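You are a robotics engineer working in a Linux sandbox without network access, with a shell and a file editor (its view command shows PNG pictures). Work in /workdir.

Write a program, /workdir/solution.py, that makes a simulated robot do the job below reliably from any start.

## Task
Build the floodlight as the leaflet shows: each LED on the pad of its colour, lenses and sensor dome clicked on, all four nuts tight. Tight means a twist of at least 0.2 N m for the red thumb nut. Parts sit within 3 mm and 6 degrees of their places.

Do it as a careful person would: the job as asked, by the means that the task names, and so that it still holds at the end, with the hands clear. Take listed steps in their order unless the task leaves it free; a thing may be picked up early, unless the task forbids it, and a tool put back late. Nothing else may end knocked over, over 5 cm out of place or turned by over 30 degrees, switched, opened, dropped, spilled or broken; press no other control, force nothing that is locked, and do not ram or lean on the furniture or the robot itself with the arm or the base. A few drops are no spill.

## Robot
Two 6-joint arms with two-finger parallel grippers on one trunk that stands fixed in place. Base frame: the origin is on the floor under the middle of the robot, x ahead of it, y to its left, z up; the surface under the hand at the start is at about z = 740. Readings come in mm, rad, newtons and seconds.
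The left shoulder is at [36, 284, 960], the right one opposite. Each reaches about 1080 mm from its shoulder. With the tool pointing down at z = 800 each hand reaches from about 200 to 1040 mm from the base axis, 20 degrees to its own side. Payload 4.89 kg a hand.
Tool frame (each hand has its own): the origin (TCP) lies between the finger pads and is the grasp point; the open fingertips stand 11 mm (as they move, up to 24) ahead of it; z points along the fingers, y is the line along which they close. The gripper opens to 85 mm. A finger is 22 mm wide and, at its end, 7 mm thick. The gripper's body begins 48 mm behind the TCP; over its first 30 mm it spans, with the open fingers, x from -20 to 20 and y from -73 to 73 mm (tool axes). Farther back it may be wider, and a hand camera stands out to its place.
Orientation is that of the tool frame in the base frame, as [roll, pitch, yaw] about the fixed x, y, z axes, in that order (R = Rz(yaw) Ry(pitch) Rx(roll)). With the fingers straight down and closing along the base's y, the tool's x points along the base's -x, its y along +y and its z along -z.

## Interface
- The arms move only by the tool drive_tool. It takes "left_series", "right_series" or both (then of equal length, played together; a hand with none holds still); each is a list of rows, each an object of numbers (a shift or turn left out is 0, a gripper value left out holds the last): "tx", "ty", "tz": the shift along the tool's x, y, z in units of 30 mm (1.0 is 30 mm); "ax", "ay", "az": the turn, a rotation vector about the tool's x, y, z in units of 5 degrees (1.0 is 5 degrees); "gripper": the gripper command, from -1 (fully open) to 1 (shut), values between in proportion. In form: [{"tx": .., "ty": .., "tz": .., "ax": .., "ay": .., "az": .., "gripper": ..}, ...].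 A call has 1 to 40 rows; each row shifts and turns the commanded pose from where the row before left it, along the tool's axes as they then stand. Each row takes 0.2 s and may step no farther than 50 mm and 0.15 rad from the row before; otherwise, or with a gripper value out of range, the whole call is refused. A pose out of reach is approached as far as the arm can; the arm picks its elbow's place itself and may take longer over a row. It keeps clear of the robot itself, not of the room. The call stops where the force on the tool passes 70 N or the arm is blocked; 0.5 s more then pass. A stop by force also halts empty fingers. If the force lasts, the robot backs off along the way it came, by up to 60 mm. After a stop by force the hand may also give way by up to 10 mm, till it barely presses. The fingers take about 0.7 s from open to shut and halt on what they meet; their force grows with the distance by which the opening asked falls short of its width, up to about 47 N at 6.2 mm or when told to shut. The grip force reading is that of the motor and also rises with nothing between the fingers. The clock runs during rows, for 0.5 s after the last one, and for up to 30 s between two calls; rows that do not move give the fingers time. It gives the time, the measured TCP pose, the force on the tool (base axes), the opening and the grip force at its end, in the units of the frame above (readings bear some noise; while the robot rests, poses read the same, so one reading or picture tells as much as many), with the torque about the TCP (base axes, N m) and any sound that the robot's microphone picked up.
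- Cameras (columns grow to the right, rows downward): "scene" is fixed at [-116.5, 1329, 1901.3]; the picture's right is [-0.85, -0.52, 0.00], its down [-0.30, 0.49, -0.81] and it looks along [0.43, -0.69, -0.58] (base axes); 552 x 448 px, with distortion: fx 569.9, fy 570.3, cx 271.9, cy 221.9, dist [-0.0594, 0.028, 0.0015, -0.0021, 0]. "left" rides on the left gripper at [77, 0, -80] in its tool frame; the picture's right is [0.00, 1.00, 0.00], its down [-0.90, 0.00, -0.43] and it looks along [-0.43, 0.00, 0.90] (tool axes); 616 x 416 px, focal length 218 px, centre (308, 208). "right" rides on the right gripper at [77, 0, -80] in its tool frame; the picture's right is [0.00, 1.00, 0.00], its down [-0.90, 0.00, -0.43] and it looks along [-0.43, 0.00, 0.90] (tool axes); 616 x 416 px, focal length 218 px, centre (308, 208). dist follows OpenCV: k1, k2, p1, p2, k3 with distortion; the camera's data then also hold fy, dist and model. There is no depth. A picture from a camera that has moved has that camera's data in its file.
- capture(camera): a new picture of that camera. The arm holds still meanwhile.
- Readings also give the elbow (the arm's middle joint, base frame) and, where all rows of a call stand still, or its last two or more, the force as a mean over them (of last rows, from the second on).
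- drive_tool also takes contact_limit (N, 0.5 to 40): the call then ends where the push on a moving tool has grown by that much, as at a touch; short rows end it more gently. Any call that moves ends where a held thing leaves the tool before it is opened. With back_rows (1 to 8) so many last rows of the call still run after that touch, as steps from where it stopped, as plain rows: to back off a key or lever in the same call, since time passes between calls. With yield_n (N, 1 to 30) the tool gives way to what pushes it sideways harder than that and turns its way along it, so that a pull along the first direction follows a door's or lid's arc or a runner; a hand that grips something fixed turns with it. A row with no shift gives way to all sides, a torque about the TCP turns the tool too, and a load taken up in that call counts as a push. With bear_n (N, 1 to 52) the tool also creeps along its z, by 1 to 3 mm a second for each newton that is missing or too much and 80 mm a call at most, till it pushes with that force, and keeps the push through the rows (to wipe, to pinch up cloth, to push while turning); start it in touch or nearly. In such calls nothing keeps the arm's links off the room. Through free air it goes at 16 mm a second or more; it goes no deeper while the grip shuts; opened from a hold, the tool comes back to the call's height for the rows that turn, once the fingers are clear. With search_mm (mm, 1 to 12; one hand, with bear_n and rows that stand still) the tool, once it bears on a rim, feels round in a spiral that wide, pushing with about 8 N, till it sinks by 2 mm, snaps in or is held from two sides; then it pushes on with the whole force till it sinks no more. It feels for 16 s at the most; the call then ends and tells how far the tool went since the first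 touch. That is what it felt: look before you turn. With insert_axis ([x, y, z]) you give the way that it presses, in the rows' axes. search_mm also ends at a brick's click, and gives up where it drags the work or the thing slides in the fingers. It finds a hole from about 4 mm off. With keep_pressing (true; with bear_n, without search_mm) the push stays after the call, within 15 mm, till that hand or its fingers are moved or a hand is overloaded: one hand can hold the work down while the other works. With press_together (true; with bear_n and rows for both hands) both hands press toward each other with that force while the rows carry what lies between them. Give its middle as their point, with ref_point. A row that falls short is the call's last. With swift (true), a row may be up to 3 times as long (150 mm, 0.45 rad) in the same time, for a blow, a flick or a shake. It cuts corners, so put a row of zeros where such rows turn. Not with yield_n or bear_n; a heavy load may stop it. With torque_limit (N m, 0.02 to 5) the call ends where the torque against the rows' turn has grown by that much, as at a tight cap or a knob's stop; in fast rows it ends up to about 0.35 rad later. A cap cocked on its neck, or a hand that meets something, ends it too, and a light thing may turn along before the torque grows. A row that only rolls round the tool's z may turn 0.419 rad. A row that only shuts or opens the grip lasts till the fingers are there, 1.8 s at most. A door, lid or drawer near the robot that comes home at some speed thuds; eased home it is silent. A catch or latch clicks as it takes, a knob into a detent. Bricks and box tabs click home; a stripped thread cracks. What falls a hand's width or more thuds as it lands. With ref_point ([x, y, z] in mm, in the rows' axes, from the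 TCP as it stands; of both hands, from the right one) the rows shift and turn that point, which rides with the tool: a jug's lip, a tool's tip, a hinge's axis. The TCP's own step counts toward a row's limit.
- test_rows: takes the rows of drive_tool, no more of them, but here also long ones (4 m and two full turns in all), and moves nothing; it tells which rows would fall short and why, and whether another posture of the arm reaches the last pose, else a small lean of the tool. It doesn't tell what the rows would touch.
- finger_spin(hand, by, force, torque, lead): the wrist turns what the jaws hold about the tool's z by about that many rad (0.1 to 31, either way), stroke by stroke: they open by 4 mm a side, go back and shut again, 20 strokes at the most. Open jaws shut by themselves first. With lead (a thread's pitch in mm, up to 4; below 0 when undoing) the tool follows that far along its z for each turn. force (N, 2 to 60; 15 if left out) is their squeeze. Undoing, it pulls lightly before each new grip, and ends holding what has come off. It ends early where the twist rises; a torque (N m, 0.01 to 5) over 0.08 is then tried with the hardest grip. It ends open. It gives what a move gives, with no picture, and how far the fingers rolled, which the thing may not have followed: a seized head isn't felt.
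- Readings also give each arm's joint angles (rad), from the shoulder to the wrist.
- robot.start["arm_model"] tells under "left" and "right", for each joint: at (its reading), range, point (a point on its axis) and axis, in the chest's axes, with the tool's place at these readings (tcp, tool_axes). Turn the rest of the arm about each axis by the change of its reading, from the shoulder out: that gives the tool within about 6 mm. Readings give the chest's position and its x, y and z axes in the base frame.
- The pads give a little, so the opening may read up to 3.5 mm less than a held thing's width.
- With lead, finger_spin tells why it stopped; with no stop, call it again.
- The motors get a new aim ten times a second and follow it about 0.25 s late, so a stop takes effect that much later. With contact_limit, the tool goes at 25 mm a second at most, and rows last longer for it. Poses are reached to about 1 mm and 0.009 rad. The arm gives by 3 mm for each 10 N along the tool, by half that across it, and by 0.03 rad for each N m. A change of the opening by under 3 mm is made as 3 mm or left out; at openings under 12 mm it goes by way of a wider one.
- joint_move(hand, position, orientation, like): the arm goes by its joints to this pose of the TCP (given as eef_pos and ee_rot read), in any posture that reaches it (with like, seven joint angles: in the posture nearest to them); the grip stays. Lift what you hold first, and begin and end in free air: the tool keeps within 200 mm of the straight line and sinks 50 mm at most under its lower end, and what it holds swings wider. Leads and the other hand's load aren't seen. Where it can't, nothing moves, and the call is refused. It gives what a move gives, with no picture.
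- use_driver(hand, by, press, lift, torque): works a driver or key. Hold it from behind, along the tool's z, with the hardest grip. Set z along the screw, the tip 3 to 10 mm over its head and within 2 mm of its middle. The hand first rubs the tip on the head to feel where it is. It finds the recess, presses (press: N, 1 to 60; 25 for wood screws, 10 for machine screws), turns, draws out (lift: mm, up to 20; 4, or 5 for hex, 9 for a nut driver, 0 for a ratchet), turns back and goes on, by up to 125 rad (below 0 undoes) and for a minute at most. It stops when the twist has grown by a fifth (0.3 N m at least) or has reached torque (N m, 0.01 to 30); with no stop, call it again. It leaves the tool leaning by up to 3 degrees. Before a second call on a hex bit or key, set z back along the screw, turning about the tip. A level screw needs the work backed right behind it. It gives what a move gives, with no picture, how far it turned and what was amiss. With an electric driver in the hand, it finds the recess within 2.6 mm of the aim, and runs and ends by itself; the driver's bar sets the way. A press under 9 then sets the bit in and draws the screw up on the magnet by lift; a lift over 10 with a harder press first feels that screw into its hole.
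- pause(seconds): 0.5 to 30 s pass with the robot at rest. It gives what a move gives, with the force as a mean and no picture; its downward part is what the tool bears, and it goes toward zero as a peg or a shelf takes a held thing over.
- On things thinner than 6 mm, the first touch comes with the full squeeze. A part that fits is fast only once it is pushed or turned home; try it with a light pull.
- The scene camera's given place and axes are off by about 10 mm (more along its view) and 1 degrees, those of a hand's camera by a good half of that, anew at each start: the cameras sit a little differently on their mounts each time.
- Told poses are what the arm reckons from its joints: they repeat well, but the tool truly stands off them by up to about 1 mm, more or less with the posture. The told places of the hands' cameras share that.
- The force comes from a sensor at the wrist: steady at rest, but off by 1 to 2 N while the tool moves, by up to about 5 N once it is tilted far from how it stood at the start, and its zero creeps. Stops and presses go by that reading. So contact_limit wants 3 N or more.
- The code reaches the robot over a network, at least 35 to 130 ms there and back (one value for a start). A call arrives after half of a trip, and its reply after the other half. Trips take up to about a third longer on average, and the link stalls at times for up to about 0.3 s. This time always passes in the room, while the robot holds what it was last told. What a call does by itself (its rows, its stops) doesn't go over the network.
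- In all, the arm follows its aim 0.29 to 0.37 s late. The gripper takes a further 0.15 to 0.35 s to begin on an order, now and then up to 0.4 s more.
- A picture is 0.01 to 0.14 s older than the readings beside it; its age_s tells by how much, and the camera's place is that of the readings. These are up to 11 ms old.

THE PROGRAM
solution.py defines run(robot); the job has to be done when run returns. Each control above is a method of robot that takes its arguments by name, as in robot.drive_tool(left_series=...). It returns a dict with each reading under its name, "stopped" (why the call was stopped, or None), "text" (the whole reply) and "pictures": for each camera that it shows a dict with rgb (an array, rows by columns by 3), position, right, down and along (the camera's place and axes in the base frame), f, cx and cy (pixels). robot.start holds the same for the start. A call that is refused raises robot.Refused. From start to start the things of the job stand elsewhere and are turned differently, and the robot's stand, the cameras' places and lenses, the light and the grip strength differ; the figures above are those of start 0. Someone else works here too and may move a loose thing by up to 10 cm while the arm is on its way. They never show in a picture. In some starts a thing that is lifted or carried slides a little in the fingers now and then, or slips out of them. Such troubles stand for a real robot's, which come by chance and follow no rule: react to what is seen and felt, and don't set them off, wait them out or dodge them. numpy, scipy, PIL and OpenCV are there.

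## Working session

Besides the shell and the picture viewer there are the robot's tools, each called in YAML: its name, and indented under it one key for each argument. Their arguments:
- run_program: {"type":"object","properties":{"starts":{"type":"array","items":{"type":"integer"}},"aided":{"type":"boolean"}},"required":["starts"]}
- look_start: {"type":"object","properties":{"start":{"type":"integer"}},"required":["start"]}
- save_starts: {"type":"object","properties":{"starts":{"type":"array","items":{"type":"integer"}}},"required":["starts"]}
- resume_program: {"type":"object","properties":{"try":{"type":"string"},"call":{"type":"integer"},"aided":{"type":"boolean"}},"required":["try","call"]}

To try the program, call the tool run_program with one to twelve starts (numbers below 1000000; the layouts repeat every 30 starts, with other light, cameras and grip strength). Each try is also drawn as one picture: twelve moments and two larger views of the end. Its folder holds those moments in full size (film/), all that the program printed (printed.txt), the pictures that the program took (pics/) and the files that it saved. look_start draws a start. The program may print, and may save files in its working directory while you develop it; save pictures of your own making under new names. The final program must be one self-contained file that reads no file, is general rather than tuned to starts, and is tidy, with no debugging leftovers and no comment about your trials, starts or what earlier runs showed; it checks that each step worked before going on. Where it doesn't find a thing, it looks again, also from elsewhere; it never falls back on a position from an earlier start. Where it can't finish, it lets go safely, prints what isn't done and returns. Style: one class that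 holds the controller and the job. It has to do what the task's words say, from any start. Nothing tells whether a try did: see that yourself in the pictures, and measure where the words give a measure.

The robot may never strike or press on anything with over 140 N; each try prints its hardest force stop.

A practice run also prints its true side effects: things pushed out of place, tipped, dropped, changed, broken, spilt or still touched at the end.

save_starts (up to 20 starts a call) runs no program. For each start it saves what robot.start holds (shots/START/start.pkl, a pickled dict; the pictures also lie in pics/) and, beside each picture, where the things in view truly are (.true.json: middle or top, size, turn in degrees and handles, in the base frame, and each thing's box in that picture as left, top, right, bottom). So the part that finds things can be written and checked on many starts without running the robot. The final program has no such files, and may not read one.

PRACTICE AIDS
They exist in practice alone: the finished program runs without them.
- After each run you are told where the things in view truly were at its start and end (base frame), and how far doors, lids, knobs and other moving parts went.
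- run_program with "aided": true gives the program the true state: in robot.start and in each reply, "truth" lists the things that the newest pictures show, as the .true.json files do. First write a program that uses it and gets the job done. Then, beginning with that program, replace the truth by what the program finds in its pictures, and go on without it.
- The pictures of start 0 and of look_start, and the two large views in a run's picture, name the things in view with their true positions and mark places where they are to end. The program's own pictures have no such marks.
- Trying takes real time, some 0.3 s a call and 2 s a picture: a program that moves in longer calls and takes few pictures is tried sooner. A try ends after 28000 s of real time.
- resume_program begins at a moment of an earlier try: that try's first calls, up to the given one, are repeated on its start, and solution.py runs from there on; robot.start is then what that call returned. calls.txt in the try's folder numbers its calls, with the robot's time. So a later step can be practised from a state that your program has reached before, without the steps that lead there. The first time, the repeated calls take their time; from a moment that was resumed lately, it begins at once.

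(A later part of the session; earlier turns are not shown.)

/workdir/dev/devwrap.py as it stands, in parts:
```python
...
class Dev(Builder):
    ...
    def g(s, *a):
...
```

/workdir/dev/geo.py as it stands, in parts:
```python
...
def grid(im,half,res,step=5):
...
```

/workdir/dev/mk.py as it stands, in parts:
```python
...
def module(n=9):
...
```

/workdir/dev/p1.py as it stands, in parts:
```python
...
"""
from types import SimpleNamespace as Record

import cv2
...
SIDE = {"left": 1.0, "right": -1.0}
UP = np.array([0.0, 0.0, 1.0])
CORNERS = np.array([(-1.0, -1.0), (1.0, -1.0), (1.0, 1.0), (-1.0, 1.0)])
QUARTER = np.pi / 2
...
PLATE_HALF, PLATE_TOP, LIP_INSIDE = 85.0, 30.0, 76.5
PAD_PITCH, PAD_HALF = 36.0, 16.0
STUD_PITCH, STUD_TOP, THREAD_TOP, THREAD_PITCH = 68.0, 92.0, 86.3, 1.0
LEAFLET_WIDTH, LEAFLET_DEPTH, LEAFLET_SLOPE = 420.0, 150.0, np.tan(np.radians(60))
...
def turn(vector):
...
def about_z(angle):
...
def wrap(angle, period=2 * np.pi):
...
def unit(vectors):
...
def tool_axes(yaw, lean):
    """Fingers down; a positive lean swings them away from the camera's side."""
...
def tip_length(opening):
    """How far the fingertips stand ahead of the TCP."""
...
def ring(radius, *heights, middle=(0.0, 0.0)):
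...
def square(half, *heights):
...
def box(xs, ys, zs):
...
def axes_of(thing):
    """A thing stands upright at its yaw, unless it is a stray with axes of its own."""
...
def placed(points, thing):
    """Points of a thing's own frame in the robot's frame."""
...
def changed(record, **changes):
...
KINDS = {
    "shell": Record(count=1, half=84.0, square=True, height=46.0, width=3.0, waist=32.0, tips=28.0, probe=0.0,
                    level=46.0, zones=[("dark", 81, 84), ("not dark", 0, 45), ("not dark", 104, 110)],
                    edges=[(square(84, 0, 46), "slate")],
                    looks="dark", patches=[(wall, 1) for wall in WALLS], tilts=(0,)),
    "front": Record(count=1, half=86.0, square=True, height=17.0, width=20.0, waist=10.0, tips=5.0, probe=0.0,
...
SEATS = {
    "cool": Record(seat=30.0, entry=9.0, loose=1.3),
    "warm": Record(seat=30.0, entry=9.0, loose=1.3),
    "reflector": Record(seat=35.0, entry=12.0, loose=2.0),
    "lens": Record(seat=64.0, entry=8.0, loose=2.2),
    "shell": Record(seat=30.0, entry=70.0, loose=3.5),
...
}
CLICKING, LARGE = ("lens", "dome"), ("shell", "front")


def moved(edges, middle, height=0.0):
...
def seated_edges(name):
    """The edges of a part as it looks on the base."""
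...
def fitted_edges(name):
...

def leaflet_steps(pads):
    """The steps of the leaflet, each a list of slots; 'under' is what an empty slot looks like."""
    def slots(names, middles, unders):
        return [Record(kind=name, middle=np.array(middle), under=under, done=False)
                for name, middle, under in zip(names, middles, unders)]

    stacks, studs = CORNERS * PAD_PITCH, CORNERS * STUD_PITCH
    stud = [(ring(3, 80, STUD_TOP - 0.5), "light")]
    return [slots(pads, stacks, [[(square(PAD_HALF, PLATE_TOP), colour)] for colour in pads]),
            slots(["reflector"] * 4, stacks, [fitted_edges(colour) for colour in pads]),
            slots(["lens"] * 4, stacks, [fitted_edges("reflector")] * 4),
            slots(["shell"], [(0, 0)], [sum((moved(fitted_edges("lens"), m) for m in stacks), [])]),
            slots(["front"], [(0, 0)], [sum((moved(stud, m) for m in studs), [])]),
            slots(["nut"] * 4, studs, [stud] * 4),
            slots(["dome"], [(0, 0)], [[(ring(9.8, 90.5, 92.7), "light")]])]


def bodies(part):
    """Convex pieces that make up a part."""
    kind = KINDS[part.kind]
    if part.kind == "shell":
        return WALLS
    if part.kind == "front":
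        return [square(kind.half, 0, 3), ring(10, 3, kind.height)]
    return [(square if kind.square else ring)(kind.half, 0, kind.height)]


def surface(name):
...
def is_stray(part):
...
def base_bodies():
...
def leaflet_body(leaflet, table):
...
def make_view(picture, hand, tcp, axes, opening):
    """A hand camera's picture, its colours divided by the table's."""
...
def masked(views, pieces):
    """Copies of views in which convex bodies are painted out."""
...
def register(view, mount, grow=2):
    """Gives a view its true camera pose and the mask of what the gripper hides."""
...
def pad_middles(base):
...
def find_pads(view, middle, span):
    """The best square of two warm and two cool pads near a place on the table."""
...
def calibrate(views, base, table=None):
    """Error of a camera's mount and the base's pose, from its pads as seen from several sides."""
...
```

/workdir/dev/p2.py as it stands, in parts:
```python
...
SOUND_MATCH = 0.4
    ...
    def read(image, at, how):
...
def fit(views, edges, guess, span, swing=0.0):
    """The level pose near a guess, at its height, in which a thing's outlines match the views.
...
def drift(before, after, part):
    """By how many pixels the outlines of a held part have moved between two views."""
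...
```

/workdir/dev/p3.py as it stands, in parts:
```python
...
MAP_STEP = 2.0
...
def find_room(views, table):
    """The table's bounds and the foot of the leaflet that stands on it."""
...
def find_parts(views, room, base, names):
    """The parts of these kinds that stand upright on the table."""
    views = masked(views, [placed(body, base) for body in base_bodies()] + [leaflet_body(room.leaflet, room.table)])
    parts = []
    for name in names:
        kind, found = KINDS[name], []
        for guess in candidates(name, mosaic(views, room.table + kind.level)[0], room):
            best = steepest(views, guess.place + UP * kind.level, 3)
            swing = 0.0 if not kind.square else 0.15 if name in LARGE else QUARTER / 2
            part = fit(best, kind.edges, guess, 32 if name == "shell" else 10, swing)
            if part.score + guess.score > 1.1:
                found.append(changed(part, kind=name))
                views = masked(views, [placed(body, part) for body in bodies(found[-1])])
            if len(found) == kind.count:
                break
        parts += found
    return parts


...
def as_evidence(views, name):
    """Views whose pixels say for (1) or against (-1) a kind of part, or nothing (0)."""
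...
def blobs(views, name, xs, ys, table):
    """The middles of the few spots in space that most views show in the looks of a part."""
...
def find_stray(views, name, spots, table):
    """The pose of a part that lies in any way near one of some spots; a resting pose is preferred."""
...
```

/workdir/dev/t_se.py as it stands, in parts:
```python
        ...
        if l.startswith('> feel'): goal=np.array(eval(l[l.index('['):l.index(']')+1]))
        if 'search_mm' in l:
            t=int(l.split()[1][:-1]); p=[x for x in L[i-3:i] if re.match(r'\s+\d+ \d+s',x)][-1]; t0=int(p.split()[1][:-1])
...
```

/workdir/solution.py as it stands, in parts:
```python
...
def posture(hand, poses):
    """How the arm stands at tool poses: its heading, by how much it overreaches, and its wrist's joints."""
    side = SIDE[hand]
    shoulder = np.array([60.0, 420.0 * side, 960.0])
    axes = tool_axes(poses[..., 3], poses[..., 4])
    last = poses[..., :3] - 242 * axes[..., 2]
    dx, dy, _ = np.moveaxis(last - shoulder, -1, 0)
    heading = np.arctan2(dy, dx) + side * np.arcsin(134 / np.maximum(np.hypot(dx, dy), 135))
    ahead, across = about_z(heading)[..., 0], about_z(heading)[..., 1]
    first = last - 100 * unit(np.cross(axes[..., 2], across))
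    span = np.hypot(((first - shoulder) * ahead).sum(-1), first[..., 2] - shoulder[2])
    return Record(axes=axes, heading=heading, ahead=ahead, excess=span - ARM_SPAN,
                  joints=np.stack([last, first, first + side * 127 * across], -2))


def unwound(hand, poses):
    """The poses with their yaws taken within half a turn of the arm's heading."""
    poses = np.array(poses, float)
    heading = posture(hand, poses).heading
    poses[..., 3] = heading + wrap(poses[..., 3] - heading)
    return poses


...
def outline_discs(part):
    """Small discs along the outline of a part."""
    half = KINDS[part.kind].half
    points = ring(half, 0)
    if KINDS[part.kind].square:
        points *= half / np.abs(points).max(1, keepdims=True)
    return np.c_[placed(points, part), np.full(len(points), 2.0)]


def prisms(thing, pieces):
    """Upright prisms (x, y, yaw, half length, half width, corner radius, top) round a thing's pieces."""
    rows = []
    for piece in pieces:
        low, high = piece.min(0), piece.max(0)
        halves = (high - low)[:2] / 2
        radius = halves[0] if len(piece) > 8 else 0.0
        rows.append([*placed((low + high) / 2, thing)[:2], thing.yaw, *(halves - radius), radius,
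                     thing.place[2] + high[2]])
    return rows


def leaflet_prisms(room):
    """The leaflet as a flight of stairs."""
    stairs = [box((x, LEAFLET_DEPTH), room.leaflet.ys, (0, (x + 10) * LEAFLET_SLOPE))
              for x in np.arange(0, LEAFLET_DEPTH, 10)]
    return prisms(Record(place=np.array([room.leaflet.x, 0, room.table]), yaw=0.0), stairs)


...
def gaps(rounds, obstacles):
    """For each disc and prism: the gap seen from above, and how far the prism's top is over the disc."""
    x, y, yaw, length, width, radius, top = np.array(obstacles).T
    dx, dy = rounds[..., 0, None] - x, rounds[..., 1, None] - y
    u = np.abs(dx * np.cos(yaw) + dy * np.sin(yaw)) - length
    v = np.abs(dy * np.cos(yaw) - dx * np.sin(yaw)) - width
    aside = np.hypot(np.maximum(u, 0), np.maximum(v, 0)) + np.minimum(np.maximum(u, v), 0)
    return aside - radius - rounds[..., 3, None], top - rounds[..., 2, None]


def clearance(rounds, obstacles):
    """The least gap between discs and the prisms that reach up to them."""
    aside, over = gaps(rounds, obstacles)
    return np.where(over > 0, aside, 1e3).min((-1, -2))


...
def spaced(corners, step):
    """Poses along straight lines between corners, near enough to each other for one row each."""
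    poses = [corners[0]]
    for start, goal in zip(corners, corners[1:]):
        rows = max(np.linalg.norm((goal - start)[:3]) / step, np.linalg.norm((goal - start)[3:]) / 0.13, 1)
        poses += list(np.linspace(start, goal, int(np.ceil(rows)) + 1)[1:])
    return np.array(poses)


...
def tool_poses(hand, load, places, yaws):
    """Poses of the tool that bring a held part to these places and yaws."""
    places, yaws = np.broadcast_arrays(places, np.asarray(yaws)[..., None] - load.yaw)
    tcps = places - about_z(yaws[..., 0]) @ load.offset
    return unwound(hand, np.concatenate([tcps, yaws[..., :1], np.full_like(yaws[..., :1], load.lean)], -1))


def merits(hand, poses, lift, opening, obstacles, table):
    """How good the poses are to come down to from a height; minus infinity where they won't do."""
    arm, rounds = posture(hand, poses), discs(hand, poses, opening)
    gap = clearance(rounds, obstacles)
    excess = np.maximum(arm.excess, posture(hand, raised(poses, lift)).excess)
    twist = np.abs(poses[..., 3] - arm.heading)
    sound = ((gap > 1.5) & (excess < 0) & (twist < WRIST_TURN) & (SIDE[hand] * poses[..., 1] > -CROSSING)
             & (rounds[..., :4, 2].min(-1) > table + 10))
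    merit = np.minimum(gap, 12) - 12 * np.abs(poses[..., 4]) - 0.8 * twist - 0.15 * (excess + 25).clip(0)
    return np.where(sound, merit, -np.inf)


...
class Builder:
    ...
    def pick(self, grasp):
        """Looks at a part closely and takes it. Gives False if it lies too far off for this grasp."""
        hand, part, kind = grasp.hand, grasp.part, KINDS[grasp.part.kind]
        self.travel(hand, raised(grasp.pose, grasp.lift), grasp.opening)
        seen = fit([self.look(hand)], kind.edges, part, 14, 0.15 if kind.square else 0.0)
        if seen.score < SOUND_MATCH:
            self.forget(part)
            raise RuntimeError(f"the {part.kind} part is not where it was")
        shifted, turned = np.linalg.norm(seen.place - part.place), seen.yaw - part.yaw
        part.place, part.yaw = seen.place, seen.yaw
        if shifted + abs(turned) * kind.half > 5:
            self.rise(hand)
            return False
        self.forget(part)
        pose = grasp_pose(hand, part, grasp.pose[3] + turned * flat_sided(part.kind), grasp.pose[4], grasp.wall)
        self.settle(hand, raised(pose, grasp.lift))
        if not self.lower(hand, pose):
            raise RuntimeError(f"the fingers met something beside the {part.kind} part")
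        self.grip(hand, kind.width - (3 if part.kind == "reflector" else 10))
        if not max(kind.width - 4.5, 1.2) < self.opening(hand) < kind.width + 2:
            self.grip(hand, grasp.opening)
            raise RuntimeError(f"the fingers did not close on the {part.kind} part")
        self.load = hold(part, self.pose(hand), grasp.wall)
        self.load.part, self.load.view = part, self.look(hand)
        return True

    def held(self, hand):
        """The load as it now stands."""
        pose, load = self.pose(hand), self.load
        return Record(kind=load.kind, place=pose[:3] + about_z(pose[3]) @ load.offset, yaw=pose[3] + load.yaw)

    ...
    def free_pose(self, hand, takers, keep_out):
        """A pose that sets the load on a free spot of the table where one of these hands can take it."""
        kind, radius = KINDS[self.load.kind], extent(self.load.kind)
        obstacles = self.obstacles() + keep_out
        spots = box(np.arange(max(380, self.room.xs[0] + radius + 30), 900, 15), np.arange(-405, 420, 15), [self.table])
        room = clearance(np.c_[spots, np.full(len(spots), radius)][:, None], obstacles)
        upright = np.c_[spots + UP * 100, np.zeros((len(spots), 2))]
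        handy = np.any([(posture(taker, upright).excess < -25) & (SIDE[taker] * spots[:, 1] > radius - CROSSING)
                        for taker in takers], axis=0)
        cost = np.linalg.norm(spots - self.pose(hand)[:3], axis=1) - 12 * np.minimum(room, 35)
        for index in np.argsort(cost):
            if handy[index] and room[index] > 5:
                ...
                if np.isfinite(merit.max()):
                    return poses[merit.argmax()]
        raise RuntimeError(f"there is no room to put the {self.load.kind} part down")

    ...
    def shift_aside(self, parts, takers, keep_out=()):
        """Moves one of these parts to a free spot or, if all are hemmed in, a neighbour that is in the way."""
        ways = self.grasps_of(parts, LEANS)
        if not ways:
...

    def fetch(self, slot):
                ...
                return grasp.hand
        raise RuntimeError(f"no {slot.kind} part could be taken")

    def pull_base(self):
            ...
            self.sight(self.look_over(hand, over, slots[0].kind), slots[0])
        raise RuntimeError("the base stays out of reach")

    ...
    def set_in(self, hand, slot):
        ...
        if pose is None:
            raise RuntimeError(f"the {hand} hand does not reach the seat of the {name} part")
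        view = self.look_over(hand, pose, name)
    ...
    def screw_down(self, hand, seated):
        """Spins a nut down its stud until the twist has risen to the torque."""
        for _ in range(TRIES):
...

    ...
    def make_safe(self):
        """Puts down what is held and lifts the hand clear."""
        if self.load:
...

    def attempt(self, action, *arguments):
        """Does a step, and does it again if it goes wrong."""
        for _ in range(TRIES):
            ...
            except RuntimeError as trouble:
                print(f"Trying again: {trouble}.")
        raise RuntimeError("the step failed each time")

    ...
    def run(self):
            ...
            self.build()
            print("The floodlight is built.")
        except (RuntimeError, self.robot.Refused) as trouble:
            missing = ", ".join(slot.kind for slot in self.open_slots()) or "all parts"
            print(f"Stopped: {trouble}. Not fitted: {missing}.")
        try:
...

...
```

```bash
cd /workdir && find runs -name "*.pkl" -printf "%p %s\n" | sort | awk '{printf "%s %.0fMB; ", $1, $2/1e6}'; echo; cat dev/data.py; cat dev/mont.py; cat dev/bias.py; df -h /workdir | tail -1
```

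```text
runs/003_start0/log.pkl 6MB; runs/004_start0/log.pkl 30MB; runs/005_start0/log.pkl 34MB; runs/006_start0/log.pkl 9MB; runs/007_start0/log.pkl 9MB; runs/008_start17/log.pkl 21MB; runs/008_start3/log.pkl 22MB; runs/009_start32/log.pkl 22MB; runs/009_start35/log.pkl 21MB; runs/009_start36/log.pkl 22MB; runs/009_start38/log.pkl 23MB; runs/009_start45/log.pkl 22MB; runs/009_start52/log.pkl 22MB; runs/009_start53/log.pkl 21MB; runs/009_start55/log.pkl 22MB; runs/010_start0/log.pkl 26MB; runs/014_start0/log.pkl 14MB; runs/015_start0/log.pkl 4MB; runs/016_start0/log.pkl 3MB; runs/017_start1/log.pkl 22MB; runs/017_start12/log.pkl 25MB; runs/017_start13/log.pkl 25MB; runs/017_start15/log.pkl 25MB; runs/017_start2/log.pkl 25MB; runs/017_start4/log.pkl 27MB; runs/017_start7/log.pkl 29MB; runs/017_start9/log.pkl 27MB; runs/019_start0/log.pkl 36MB; runs/020_start68/log.pkl 37MB; runs/020_start72/log.pkl 37MB; runs/020_start82/log.pkl 33MB; 
import pickle,glob,re,numpy as np,json,os
from scipy.spatial.transform import Rotation
np.set_printoptions(suppress=True,linewidth=200,precision=2)
def load(M,f):
    L=pickle.load(open(f,'rb')); V=[]; T=[]
    for t,h,r in L:
        l=r['last']; v=M.make_view(r['pictures'][h],h,np.array(l[h+'_eef_pos']),Rotation.from_euler('xyz',l[h+'_ee_rot']).as_matrix(),l[h+'_grip_width'])
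        v.tag=t; v.rgb=r['pictures'][h]['rgb']; v.truth=r.get('truth',[]); V.append(v)
        for x in r.get('truth',[]):
            if not any(np.hypot(x['centre'][0]-y['centre'][0],x['centre'][1]-y['centre'][1])<5 for y in T): T.append(x)
    return V,T
FILES=sorted(glob.glob('/workdir/runs/00[89]_*/log.pkl'))
def kind_of(n):
    for k in ('cool','warm','nut','lens','reflector','dome','shell','front'):
        if k in n: return k
import cv2, numpy as np, sys
def mont(files, cols, out, scale=1.0):
    ims=[cv2.imread(f) if isinstance(f,str) else f for f in files]
    ims=[cv2.resize(i,None,fx=scale,fy=scale,interpolation=cv2.INTER_CUBIC if scale>1 else cv2.INTER_AREA) for i in ims]
    h=max(i.shape[0] for i in ims); w=max(i.shape[1] for i in ims)
    rows=(len(ims)+cols-1)//cols
    M=np.zeros((rows*h,cols*w,3),np.uint8)
    for k,i in enumerate(ims):
        r,c=divmod(k,cols); M[r*h:r*h+i.shape[0],c*w:c*w+i.shape[1]]=i
    cv2.imwrite(out,M)
from logs import *
import collections,os
from data import kind_of
def ident(edges):
    b=edges[0][0]; r=round(float((b[:,0].max()-b[:,0].min())/2),1); return {18.3:'led',18:'led',25:'reflector',24.8:'lens',12.1:'nut',15:'dome',84:'shell',86:'front',16:'pad',3:'stud',9.8:'post'}.get(r,r)
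def cases(runs):
    """(run, view record, fit, phase, what, true xy)"""
    for d in runs:
        run=os.path.basename(d); V,F=read(run)
        for k,f in enumerate(F):
            v=V[f.idx]; what=ident(f.edges); ph=v.cur
            if not v.truth: continue
            if ph not in('pick','check') and f.span>2: continue
            names={'led':('cool','warm'),'pad':('cool','warm'),'stud':('nut',),'post':('front',)}.get(what,(what,))
            if what=='lens' and ph=='set_in': continue
            idxs=[i for i in V if i>f.idx][:3] if what in('pad','stud') else [f.idx]
            if what in('pad','stud'): idxs=[i for i in idxs if V[i].cur=='check'][:1]
            T=[t for i in idxs for t in V[i].truth if kind_of(t['name']) in names]
            if not T: continue
            t=min(T,key=lambda t:np.hypot(*(np.array(t['centre'][:2])-f.guess.place[:2])))
            if np.hypot(*(np.array(t['centre'][:2])-f.guess.place[:2]))>8 or t.get('tilt',0)>4: continue
            yield run,V,f,ph,what,np.array(t['centre'][:2],float)
def tool_err(v,d):
    yaw=np.arctan2(-v.raw[3][0,1],v.raw[3][1,1]); return (M.about_z(-yaw)@np.r_[d,0])[:2]
def show(S):
    for k in sorted(S,key=str):
        a=np.array(S[k]); m=np.median(a[:,:2],0); e=np.hypot(*(a[:,:2]-m).T)
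        print(k,len(a),'bias',m,'sd',1.48*np.median(abs(a[:,:2]-m),0),'worst',np.sort(e)[-3:],'score',np.sort(a[:,2])[:3],'%.2f'%np.median(a[:,2]))
RUNS=sorted(glob.glob('/workdir/runs/020_*'))
if __name__=='__main__':
    S=collections.defaultdict(list)
    for run,V,f,ph,what,t in cases(sorted(glob.glob(f'/workdir/runs/{sys.argv[1]}_*'))):
        S[ph,what].append([*tool_err(V[f.idx],f.res.place[:2]-t),f.res.score])
    show(S)
/dev/vda        252G  2.2G   79G   3% /
```

```bash
cd /workdir/runs && for d in 020_start*; do echo -n "$d: "; grep -m1 "< parts" $d/trace.txt | cut -c1-75 | tr '\n' ' '; grep "contact_limit': 25" -A6 $d/trace.txt | grep -m1 "fit" | cut -c1-90; echo; done | grep -v '^$'; grep -h "> sight" -A1 020_start*/trace.txt | grep -v '^--' | paste - - | awk '{print $4, $NF}' | sort | awk '{a[$1]=a[$1]" "$2} END{for(k in a) print k, substr(a[k],1,60)}'
```

```text
020_start63: < parts 19 of 19 table 739.8479860216809 base [849.61, 14.74, 739.85] [('sh    fit 26 n 4 at [823.77, 15.15, 739.85] d [2.37, 0.41] dyaw -0.02 sc 1.00
020_start64: < parts 19 of 19 table 739.6669308015178 base [699.91, 14.91, 739.68] [('sh 
020_start65: < parts 19 of 19 table 739.9458730585349 base [850.25, -35.42, 739.96] [('s    fit 24 n 4 at [812.7, -35.77, 739.96] d [1.8, -0.35] dyaw -0.09 sc 0.99
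020_start66: < parts 19 of 19 table 740.0520371417966 base [799.45, -84.39, 740.05] [('s 
020_start68: < parts 19 of 19 table 740.156992463755 base [749.86, -85.08, 740.15] [('sh 
020_start72: < parts 19 of 19 table 740.4617988690211 base [650.02, 14.66, 740.45] [('sh 
020_start75: < parts 19 of 19 table 740.4462542956693 base [650.1, 15.35, 740.44] [('she 
020_start77: < parts 19 of 19 table 740.3556751426794 base [799.55, -34.76, 740.36] [('s 
020_start82: < parts 19 of 19 table 740.1530660582538 base [800.79, 15.19, 740.17] [('sh 
020_start83: < parts 19 of 19 table 739.9472337585601 base [849.69, -34.83, 739.96] [('s    fit 26 n 4 at [813.69, -35.46, 739.96] d [1.39, -0.62] dyaw 0.02 sc 0.89
020_start85: < parts 19 of 19 table 740.2461669154809 base [799.81, -35.29, 740.24] [('s 
020_start89: < parts 19 of 19 table 740.0492214034285 base [800.01, 14.75, 740.05] [('sh 
('dome',  0.97 1.00 1.00 1.00
('lens',  0.47 0.50 0.52 0.53 0.55 0.55 0.56 0.56 0.58 0.58 0.59 0.59
('warm',  0.66 0.68 0.71 0.72 0.73 0.73 0.74 0.74 0.74 0.75 0.75 0.75
('shell',  0.70 0.79 0.82 0.89 0.90 0.91
('nut',  0.63 0.67 0.71 0.71 0.72 0.76 0.77 0.81 0.82 0.82 0.82 0.82
('cool',  0.65 0.70 0.71 0.74 0.77 0.78 0.79 0.81 0.84 0.86 0.86 0.86
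('front',  0.77 0.83 0.87 0.88 0.88 0.95 0.96
('reflector',  0.46 0.50 0.54 0.56 0.57 0.58 0.62 0.63 0.65 0.65 0.65 0.66
```

```bash
cd /workdir/dev && cat > p4.py <<'EOF'


# ---------------------------------------------------------------- reach and clearance

ARM_SPAN, WRIST_TURN, CROSSING = 811.0, 2.7, 175.0
CAMERA = np.array([77.0, 0.0, -80.0])
LEANS = (0.0, 0.15, -0.15, 0.3, -0.3, 0.45, -0.45, 0.6, -0.6, 0.67, 0.8, -0.8, -0.9)
HOVER = 20.0


def posture(hand, poses):
    """How the arm stands at tool poses: its heading, by how much it overreaches, and its wrist's joints."""
    side = SIDE[hand]
    shoulder = np.array([60.0, 420.0 * side, 960.0])
    axes = tool_axes(poses[..., 3], poses[..., 4])
    last = poses[..., :3] - 242 * axes[..., 2]
    dx, dy, _ = np.moveaxis(last - shoulder, -1, 0)
    heading = np.arctan2(dy, dx) + side * np.arcsin(134 / np.maximum(np.hypot(dx, dy), 135))
    ahead, across = about_z(heading)[..., 0], about_z(heading)[..., 1]
    first = last - 100 * unit(np.cross(axes[..., 2], across))
    span = np.hypot(((first - shoulder) * ahead).sum(-1), first[..., 2] - shoulder[2])
    return Record(axes=axes, heading=heading, ahead=ahead, excess=span - ARM_SPAN,
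                  joints=np.stack([last, first, first + side * 127 * across], -2))


def unwound(hand, poses):
    """The poses with their yaws taken within half a turn of the arm's heading."""
    poses = np.array(poses, float)
    heading = posture(hand, poses).heading
    poses[..., 3] = heading + wrap(poses[..., 3] - heading)
    return poses


def raised(poses, heights):
    return poses + np.multiply.outer(heights, [0, 0, 1, 0, 0])


def extent(name):
    return KINDS[name].half * (np.sqrt(2) if KINDS[name].square else 1.0)


def discs(hand, poses, opening, load=None):
    """Level discs (x, y, z, radius) that bound from below the six corners of the fingertips, the rest of the hand,
    the wrist and the load."""
    tip, half = tip_length(opening), opening / 2
    balls = [(x, s * (half + 3.5), tip - 4, 4) for s in (-1, 1) for x in (-7.5, 0, 7.5)]
    for s in (-1, 1):
        balls += [(0, s * (half + 7), tip - 14, 8), (0, s * (half + 7), tip - 28, 10),
                  (0, s * (half + 11), tip - 52, 16), (0, s * 56, -56, 22)]
    balls = np.array(balls + [(82, 0, -100, 22), (-42, 0, -102, 20), (0, 0, -140, 40), (0, 0, -185, 50)], float)
    arm = posture(hand, poses)
    middles = np.concatenate([poses[..., None, :3] + balls[:, :3] @ np.swapaxes(arm.axes, -1, -2), arm.joints], -2)
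    radii = np.r_[balls[:, 3], 62, 62, 62]
    middles[..., 2] -= radii
    if load:
        bottom = poses[..., :3] + about_z(poses[..., 3]) @ load.offset
        middles = np.concatenate([middles, bottom[..., None, :]], -2)
        radii = np.r_[radii, extent(load.kind)]
    return np.concatenate([middles, np.broadcast_to(radii[:, None], middles.shape[:-1] + (1,))], -1)


def outline_discs(part):
    """Small discs along the outline of a part."""
    half = KINDS[part.kind].half
    points = ring(half, 0)
    if KINDS[part.kind].square:
        points *= half / np.abs(points).max(1, keepdims=True)
    return np.c_[placed(points, part), np.full(len(points), 2.0)]


def prisms(thing, pieces):
    """Upright prisms (x, y, yaw, half length, half width, corner radius, top) round a thing's pieces."""
    if is_stray(thing):
        points = placed(np.concatenate(pieces), thing)
        return [[*thing.middle[:2], 0, 0, 0, np.hypot(*(points - thing.middle).T[:2]).max(), points[:, 2].max()]]
    rows = []
    for piece in pieces:
        low, high = piece.min(0), piece.max(0)
        halves = (high - low)[:2] / 2
        radius = halves[0] if len(piece) > 8 else 0.0
        rows.append([*placed((low + high) / 2, thing)[:2], thing.yaw, *(halves - radius), radius,
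                     thing.place[2] + high[2]])
    return rows


def leaflet_prisms(room):
    """The leaflet as a flight of stairs."""
    stairs = [box((x, LEAFLET_DEPTH), room.leaflet.ys, (0, (x + 10) * LEAFLET_SLOPE))
              for x in np.arange(0, LEAFLET_DEPTH, 10)]
    return prisms(Record(place=np.array([room.leaflet.x, 0, room.table]), yaw=0.0), stairs)


def block(top, xs=(0, 2000), ys=(-2000, 2000)):
    return prisms(Record(place=np.zeros(3), yaw=0.0), [box(xs, ys, (0, top))])


def gaps(rounds, obstacles):
    """For each disc and prism: the gap seen from above, and how far the prism's top is over the disc."""
    x, y, yaw, length, width, radius, top = np.array(obstacles).T
    dx, dy = rounds[..., 0, None] - x, rounds[..., 1, None] - y
    u = np.abs(dx * np.cos(yaw) + dy * np.sin(yaw)) - length
    v = np.abs(dy * np.cos(yaw) - dx * np.sin(yaw)) - width
    aside = np.hypot(np.maximum(u, 0), np.maximum(v, 0)) + np.minimum(np.maximum(u, v), 0)
    return aside - radius - rounds[..., 3, None], top - rounds[..., 2, None]


def clearance(rounds, obstacles):
    """The least gap between discs and the prisms that reach up to them."""
    aside, over = gaps(rounds, obstacles)
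    return np.where(over > 0, aside, 1e3).min((-1, -2))


def headroom(rounds, obstacles, near, margin):
    """By how much discs have to rise to be a margin over all prisms that are this near."""
    aside, over = gaps(rounds, obstacles)
    return np.where(aside < near, over + margin, 0).max((-1, -2)).clip(0)


# ---------------------------------------------------------------- routes

def within_reach(hand, poses, opening, load, wall):
    """The poses, drawn in where the arm would overreach or touch the wall."""
    poses = np.array(poses, float)
    for _ in range(2):
        arm = posture(hand, poses)
        poses[:, :3] -= 1.03 * np.maximum(arm.excess, 0)[:, None] * arm.ahead
        rounds = discs(hand, poses, opening, load)
        poses[:, 1] += np.maximum(wall + 5 - (rounds[..., 1] - rounds[..., 3]).min(-1), 0)
    return poses


def spaced(corners, step):
    """Poses along straight lines between corners, near enough to each other for one row each."""
    poses = [corners[0]]
    for start, goal in zip(corners, corners[1:]):
        rows = max(np.linalg.norm((goal - start)[:3]) / step, np.linalg.norm((goal - start)[3:]) / 0.13, 1)
        poses += list(np.linspace(start, goal, int(np.ceil(rows)) + 1)[1:])
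    return np.array(poses)


def detours(hand, start, goal):
    """Ways from a start to a goal with one corner."""
    middle = (start + goal)[:2] / 2
    for x, y, _ in np.r_[ring(130, 0, middle=goal[:2]), ring(70, 0, middle=middle), ring(140, 0, middle=middle)][::6]:
        if x > 420 and -CROSSING < SIDE[hand] * y < 400:
            before, after = (np.linalg.norm(end[:2] - (x, y)) for end in (start, goal))
            yield [start, np.r_[x, y, (start + (goal - start) * before / (before + after))[2:]], goal]


def route(hand, start, goal, opening, load, hurdles, room):
    """Poses that lead straight up, over the hurdles and as far down toward a goal as these allow.

    A load is carried low and rather round things than over them.
    """
    def over_hurdles(corners):
        poses = within_reach(hand, spaced(corners, 35), opening, load, room.ys[0])
        return raised(poses, headroom(discs(hand, poses, opening, load), hurdles, 14, 10))

    def risk(poses):
        heights = poses[:, 2] + load.offset[2] - room.table
        return (heights + 20 * (heights > 20)).sum()

    if load:
        ends = [np.r_[end[:2], min(start[2], goal[2]), end[3:]] for end in (start, goal)]
        line = min(map(over_hurdles, [ends, *detours(hand, *ends)]), key=risk)
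    else:
        line = over_hurdles([start, goal])
    end = raised(line[-1], max(goal[2] - line[-1, 2], 0))
    line[:, 2] = maximum_filter1d(line[:, 2], 3)
    up, down = raised(start, max(line[0, 2] - start[2], 0)), raised(end, max(line[-1, 2] - end[2], 0))
    path = spaced([start, up, up, *line[1:-1], down, down, end], 38)
    return spaced([start, *within_reach(hand, path, opening, load, room.ys[0])[1:]], 42)[1:]


# ---------------------------------------------------------------- grasps

def tool_poses(hand, load, places, yaws):
    """Poses of the tool that bring a held part to these places and yaws."""
    places, yaws = np.broadcast_arrays(places, np.asarray(yaws)[..., None] - load.yaw)
    tcps = places - about_z(yaws[..., 0]) @ load.offset
    return unwound(hand, np.concatenate([tcps, yaws[..., :1], np.full_like(yaws[..., :1], load.lean)], -1))


def off_the_table(rounds, table):
    """Whether the camera, the gripper's body and the wrist keep well over the table."""
    return rounds[..., -7:, 2].min(-1) > table + 10


def merits(hand, poses, lift, opening, obstacles, table):
    """How good the poses are to come down to from a height; minus infinity where they won't do."""
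    arm, rounds = posture(hand, poses), discs(hand, poses, opening)
    gap = clearance(rounds, obstacles)
    excess = np.maximum(arm.excess, posture(hand, raised(poses, lift)).excess)
    twist = np.abs(poses[..., 3] - arm.heading)
    sound = ((gap > 1.5) & (excess < 0) & (twist < WRIST_TURN) & (SIDE[hand] * poses[..., 1] > -CROSSING)
             & off_the_table(rounds, table))
    merit = np.minimum(gap, 12) - 12 * np.abs(poses[..., 4]) - 0.8 * twist - 0.15 * (excess + 25).clip(0)
    return np.where(sound, merit, -np.inf)


def hidden(poses, part, obstacles):
    """Whether something stands between a part and the camera of a tool at these poses."""
    shares = np.linspace(0.25, 0.7, 6)[:, None]
    cameras = poses[:, :3] + tool_axes(poses[:, 3], poses[:, 4]) @ CAMERA
    near, far = np.r_[part.place, min(KINDS[part.kind].half, 25)], np.c_[cameras, np.zeros(len(poses))]
    return clearance(near + shares * (far - near)[:, None], obstacles) < 0


def flat_sided(name):
    return KINDS[name].square and name != "front"


def pinches(hand, part, leans):
    """Poses in which the fingers would close on a part's waist, each with its cost and with the change of lean
    that brings the part nearer to upright."""
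    kind, own = KINDS[part.kind], axes_of(part)
    lines = ring(1, 0)[::12] @ own.T if flat_sided(part.kind) else ring(1, 0)
    skews = np.abs(lines[:, 2]) + np.abs(lines @ own[:, 2])
    choices = (np.nonzero(skews < max(0.4, skews.min() + 0.05))[0], leans,
               np.linspace(-7, 7, 5) if any(leans) else [0.0],
               (-82.5, 82.5) if part.kind == "shell" else [0.0], (0, 1) if is_stray(part) else [0])
    line, lean, edge, wall, righting = (grid.ravel() for grid in np.meshgrid(*choices))
    yaw = np.arctan2(-lines[line, 0], lines[line, 1])
    tilt = np.arctan2(about_z(yaw)[..., 0] @ own[:, 2], own[2, 2])
    swing = righting * np.where(np.abs(tilt) > 1.7, np.sign(tilt) * QUARTER, tilt)
    depth = np.where((lean != 0) | is_stray(part), 3.0, kind.waist - kind.tips)
    axes = tool_axes(yaw, lean)
    tcps = (placed(UP * kind.waist, part) + wall[:, None] * lines[line] - edge[:, None] * axes[..., 0]
            - (tip_length(kind.width) - depth)[:, None] * axes[..., 2])
    cost = 20 * skews[line] + 20 * np.abs(tilt - swing) + 0.2 * np.abs(edge)
    return unwound(hand, np.c_[tcps, yaw, lean]), swing, cost


def swung(part, poses, swings):
    """A held part's surface relative to the TCP, in axes that yaw with the tool, after a change of lean."""
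    axes = turn(np.multiply.outer(swings, [0.0, -1.0, 0.0])) @ about_z(-poses[..., 3])
    return (placed(surface(part.kind), part) - poses[..., None, :3]) @ np.swapaxes(axes, -1, -2)


def grasps(hand, part, leans, obstacles, table):
    """The best ways in which a hand can take a part and could set it down on the table."""
    kind = KINDS[part.kind]
    poses, swings, cost = pinches(hand, part, leans)
    floor = block(part.place[2] + 3 if part.kind == "front" else table)
    shallow = headroom(discs(hand, poses, kind.width)[:, :6], obstacles + floor, 1.5, 2)
    poses = raised(poses, shallow)
    landings = np.c_[poses[:, :2], table - swung(part, poses, swings)[..., 2].min(1), poses[:, 3], poses[:, 4] + swings]
    rounds = discs(hand, unwound(hand, landings), kind.width)
    drops = (table + 2 - rounds[:, :6, 2].min(1)).clip(0)
    cost = np.where((shallow < 4) & off_the_table(rounds, table - drops), cost + 2 * shallow + drops, np.inf)
    lift = (placed(surface(part.kind), part) - placed(UP * kind.waist, part))[:, 2].max() + 3 + HOVER
    if not is_stray(part):
        cost += 8 * hidden(raised(poses, lift), part, obstacles)
    found = []
    for slack, tightness in ((14, 0), (7, 5)):
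        merit = merits(hand, poses, lift, kind.width + slack, obstacles, table) - cost - tightness
        found += [Record(hand=hand, part=part, pose=poses[k], swing=swings[k], lift=lift, opening=kind.width + slack,
                         merit=merit[k]) for k in np.argsort(-merit)[:48] if np.isfinite(merit[k])]
    return found


def hold(grasp, pose):
    """How the part of a grasp lies in the hand that has closed at this pose; a round part takes the hand's yaw."""
    part, kind = grasp.part, KINDS[grasp.part.kind]
    if is_stray(part):
        points = swung(part, pose, grasp.swing)
        offset = np.r_[(points.min(0) + points.max(0))[:2] / 2, points[:, 2].min()]
        return Record(kind=part.kind, offset=offset, yaw=0.0, lean=pose[4] + grasp.swing)
    yaw = part.yaw - pose[3] if kind.square else 0.0
    squared = -wrap(yaw, QUARTER) if flat_sided(part.kind) else 0.0
    offset = about_z(squared - pose[3]) @ (part.place - pose[:3])
    offset[1] = 82.5 * np.round(offset[1] / 82.5)
    return Record(kind=part.kind, offset=offset, yaw=yaw + squared, lean=pose[4])
EOF
cat > p5.py <<'EOF'


# ---------------------------------------------------------------- the controller and the job

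TABLE_ABOUT = 740.0
SURVEY = [(480, 330, 0.0), (480, 110, 0.0), (600, -10, 0.0), (720, 110, 0.0), (800, 250, 0.15), (720, 330, 0.0)]
SURVEY_SHIFTS = [(0, 0), (45, 40), (-50, -40), (-45, 45), (40, -45)]
ROUND_THE_BASE = [(0, 0, 150, 0.0, 0.0), (0, 0, 150, 1.75, 0.0), (-20, 40, 240, 0.87, 0.0),
                  (-20, -40, 240, -0.87, 0.0), (0, 0, 150, -1.75, 0.0), (-70, 0, 150, 0.0, 0.6)]
LOOK_HEIGHT = 160.0
SLIDE_PER_PIXEL = 0.75
NUT_TORQUE = 0.3
TRIES = 10


class Builder:
    """Drives the arms and builds the floodlight. A step that goes wrong raises RuntimeError.

    A part is either fitted, on the list of loose ones, the load, or gone: out of the hand, and not looked at since.
    """

    def __init__(self, robot):
        self.robot, self.reading = robot, robot.start
        self.aim = {hand: self.frame(hand) for hand in SIDE}
        self.mount = {hand: np.zeros(6) for hand in SIDE}
        self.scans = dict.fromkeys(SIDE, 0)
        self.room = Record(table=TABLE_ABOUT, ys=(-2000, 2000), leaflet=None)
        self.base = self.load = self.gone = self.busy = None
        self.slots, self.loose = [], []
        self.fast = False

    # ------------------------------------------------------------ readings

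    def frame(self, hand):
        return Record(place=np.array(self.reading[hand + "_eef_pos"], float),
                      axes=Rotation.from_euler("xyz", self.reading[hand + "_ee_rot"]).as_matrix())

    def pose(self, hand):
        frame = self.frame(hand)
        yaw = np.arctan2(-frame.axes[0, 1], frame.axes[1, 1])
        return unwound(hand, [*frame.place, yaw, np.arcsin(frame.axes[:, 2] @ about_z(yaw)[:, 0])])

    def opening(self, hand):
        return self.reading[hand + "_grip_width"]

    def push(self, hand):
        return self.reading[hand + "_force"][2]

    def stopped_by(self, words):
        return words in str(self.reading["stopped"])

    def note(self, reply):
        self.reading = reply
        self.fast |= "snap" in str(reply.get("heard"))

    def look(self, hand):
        frame = self.frame(hand)
        picture = self.robot.capture(camera=hand)["pictures"][hand]
        return register(make_view(picture, hand, frame.place, frame.axes, self.opening(hand)), self.mount[hand])

    # ------------------------------------------------------------ motion

    def drive(self, hand, rows, **options):
        self.note(self.robot.drive_tool(**{hand + "_series": rows}, **options))

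    def track(self, hand, aim, stopped):
        """Reckons the commanded pose, from which the next rows start, out of the aim and the reading."""
        frame = self.frame(hand)
        shift, swing = frame.place - aim.place, Rotation.from_matrix(aim.axes.T @ frame.axes).as_rotvec()
        self.aim[hand] = Record(place=frame.place if stopped or np.abs(shift).max() > 3 else aim.place + 0.6 * shift,
                                axes=frame.axes if np.abs(swing).max() > 0.02 else aim.axes @ turn(0.15 * swing))

    def follow(self, hand, poses, **options):
        """Drives the tool through poses, a row for each. Tells whether it got to the end."""
        aim, rows = self.aim[hand], []
        for pose in poses:
            goal = Record(place=pose[:3], axes=tool_axes(*pose[3:]))
            shift = (goal.place - aim.place) @ aim.axes / 30
            swing = Rotation.from_matrix(aim.axes.T @ goal.axes).as_rotvec(degrees=True) / 5
            rows.append(dict(zip(("tx", "ty", "tz", "ax", "ay", "az"), map(float, [*shift, *swing]))))
            aim = goal
        for first in range(0, len(rows), 40):
            self.drive(hand, rows[first:first + 40], **options)
            if self.reading["stopped"]:
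                break
        self.track(hand, aim, self.reading["stopped"])
        self.check_load(hand)
        return not self.reading["stopped"] and np.linalg.norm(self.frame(hand).place - aim.place) < 12

    def check_load(self, hand):
        if self.load and (self.stopped_by("left the tool") or self.opening(hand) < self.load.least):
            self.let_go(hand)
            raise RuntimeError(f"the {self.gone.kind} part has slipped out of the fingers")

    def grip(self, hand, opening):
        self.drive(hand, [{"gripper": float(np.clip(1 - 2 * opening / 85, -1, 1))}])

    def hurdles(self):
        """What a travelling hand stays over. An empty one allows for loose parts wherever they may lie."""
        if self.load:
            return block(self.room.table + 5) + self.things()
        tallest = max([KINDS[slot.kind].height for slot in self.open_slots()], default=0.0)
        things = block(self.room.table + (STUD_TOP + 14 + KINDS[self.gone.kind].height if self.gone else tallest))
        if self.base:
            things += prisms(self.base, [square(PLATE_HALF + 3, 0, STUD_TOP + 14)])
        return things + (self.things() if self.room.leaflet else [])

    def travel(self, hand, goal, opening=None):
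        """Takes a hand through free air to a pose or over it, once the other hand is out of the way."""
        if self.busy not in (None, hand):
            self.park(self.busy)
        self.busy = hand
        if opening is not None and abs(opening - self.opening(hand)) > 1.5:
            self.rise(hand)
            self.grip(hand, opening)
        for _ in range(2):
            if self.follow(hand, route(hand, self.pose(hand), unwound(hand, goal), self.opening(hand), self.load,
                                       self.hurdles(), self.room)):
                return
            if not self.stopped_by("left the tool"):
                break
        raise RuntimeError(f"the {hand} arm did not get to its goal: {self.reading['stopped']}")

    def rise(self, hand):
        """Lifts a hand straight up until it is over all that stands near."""
        pose = self.pose(hand)
        if headroom(discs(hand, pose, self.opening(hand), self.load), self.hurdles(), 14, 8):
            self.travel(hand, pose)

    def park(self, hand):
        self.travel(hand, [430, 360 * SIDE[hand], self.room.table + 310, 0, 0])
        self.busy = None

    def lower(self, hand, pose, step=5.0):
        """Goes to a pose slowly, stopping at a touch. Tells whether it got there."""
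        return self.follow(hand, spaced([self.pose(hand), pose], step)[1:], contact_limit=4)

    def settle(self, hand, pose):
        """Gets to a pose exactly; the hop upward takes the servos out of their dead band."""
        for _ in range(4):
            miss = self.pose(hand) - pose
            if np.linalg.norm(miss[:2]) < 0.4 and abs(miss[2]) < 1.5 and np.abs(miss[3:]).max() < 0.006:
                return
            self.follow(hand, [raised(pose, 3), pose])

    def feel(self, hand, pose, height):
        """Comes down on a pose from a height. Gives how far over it the tool met something, and the idle force."""
        if not self.lower(hand, raised(pose, height)):
            return self.pose(hand)[2] - pose[2], self.push(hand) - 8
        self.settle(hand, raised(pose, height))
        idle = self.push(hand)
        self.lower(hand, raised(pose, -4), 1.5)
        return self.pose(hand)[2] - pose[2], idle

    def ease(self, hand, idle):
        """Takes the push off the tool without leaving what it rests on."""
        for _ in range(3):
            push = self.push(hand) - idle
            if push > 4:
                self.drive(hand, [{"tz": float(-0.3 * (push - 2) / 30)}])
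        self.track(hand, self.aim[hand], True)

    def press(self, hand, idle, forces, **options):
        """Pushes down harder and harder till something clicks or the tool sinks on without a click."""
        start = self.pose(hand)[2]
        for force in forces:
            if not self.fast and self.pose(hand)[2] > start - 3:
                self.drive(hand, [{}] * 4, bear_n=force, **options)
        if options:
            self.aim[hand] = self.frame(hand)
        self.ease(hand, idle)
        self.check_load(hand)

    # ------------------------------------------------------------ what stands where

    def open_slots(self):
        return [slot for slot in self.slots if not slot.done]

    def seat(self, slot):
        """A slot's part as it is to sit."""
        place = placed(np.r_[slot.middle, SEATS[slot.kind].seat], self.base)
        return Record(kind=slot.kind, place=place, yaw=self.base.yaw)

    def fitted(self):
        return [self.seat(slot) for slot in self.slots if slot.done]

    def things(self, *but):
        """Prisms round all that stands on the table, save some parts."""
        parts = [part for part in self.loose + self.fitted() if not any(part is other for other in but)]
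        return (prisms(self.base, base_bodies()) + leaflet_prisms(self.room)
                + [row for part in parts for row in prisms(part, bodies(part))])

    def obstacles(self, *but):
        """All that a hand may meet when it comes down, save some parts."""
        return self.things(*but) + block(3000, ys=(-2000, self.room.ys[0]))

    def entry(self, hand, seat, load):
        """The best pose from which a hand can set its load on a seat, or None."""
        poses = tool_poses(hand, load, seat.place, seat.yaw + QUARTER * np.arange(4))
        merit = merits(hand, poses, SEATS[seat.kind].entry + 4, KINDS[seat.kind].width + 10,
                       leaflet_prisms(self.room), self.room.table)
        return poses[merit.argmax()] if np.isfinite(merit.max()) else None

    def takers(self, seat):
        """The hands that reach a seat."""
        kind = KINDS[seat.kind]
        load = Record(kind=seat.kind, offset=-UP * (kind.tips + tip_length(kind.width)), yaw=0.0, lean=0.0)
        return [hand for hand in SIDE if self.entry(hand, seat, load) is not None]

    # ------------------------------------------------------------ getting to know the table

    def scan(self, hand):
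        """Views of a hand's half of the table, from other places each time."""
        dx, dy = SURVEY_SHIFTS[self.scans[hand] % len(SURVEY_SHIFTS)]
        self.scans[hand] += 1
        views = []
        for x, y, lean in SURVEY:
            self.travel(hand, [x + dx, (y + dy) * SIDE[hand], self.room.table + 270, 0, lean], 85)
            views.append(self.look(hand))
        return views

    def calibrate_hand(self, hand):
        """Scans with a hand and finds the error of its camera's mount on the base. Gives the views."""
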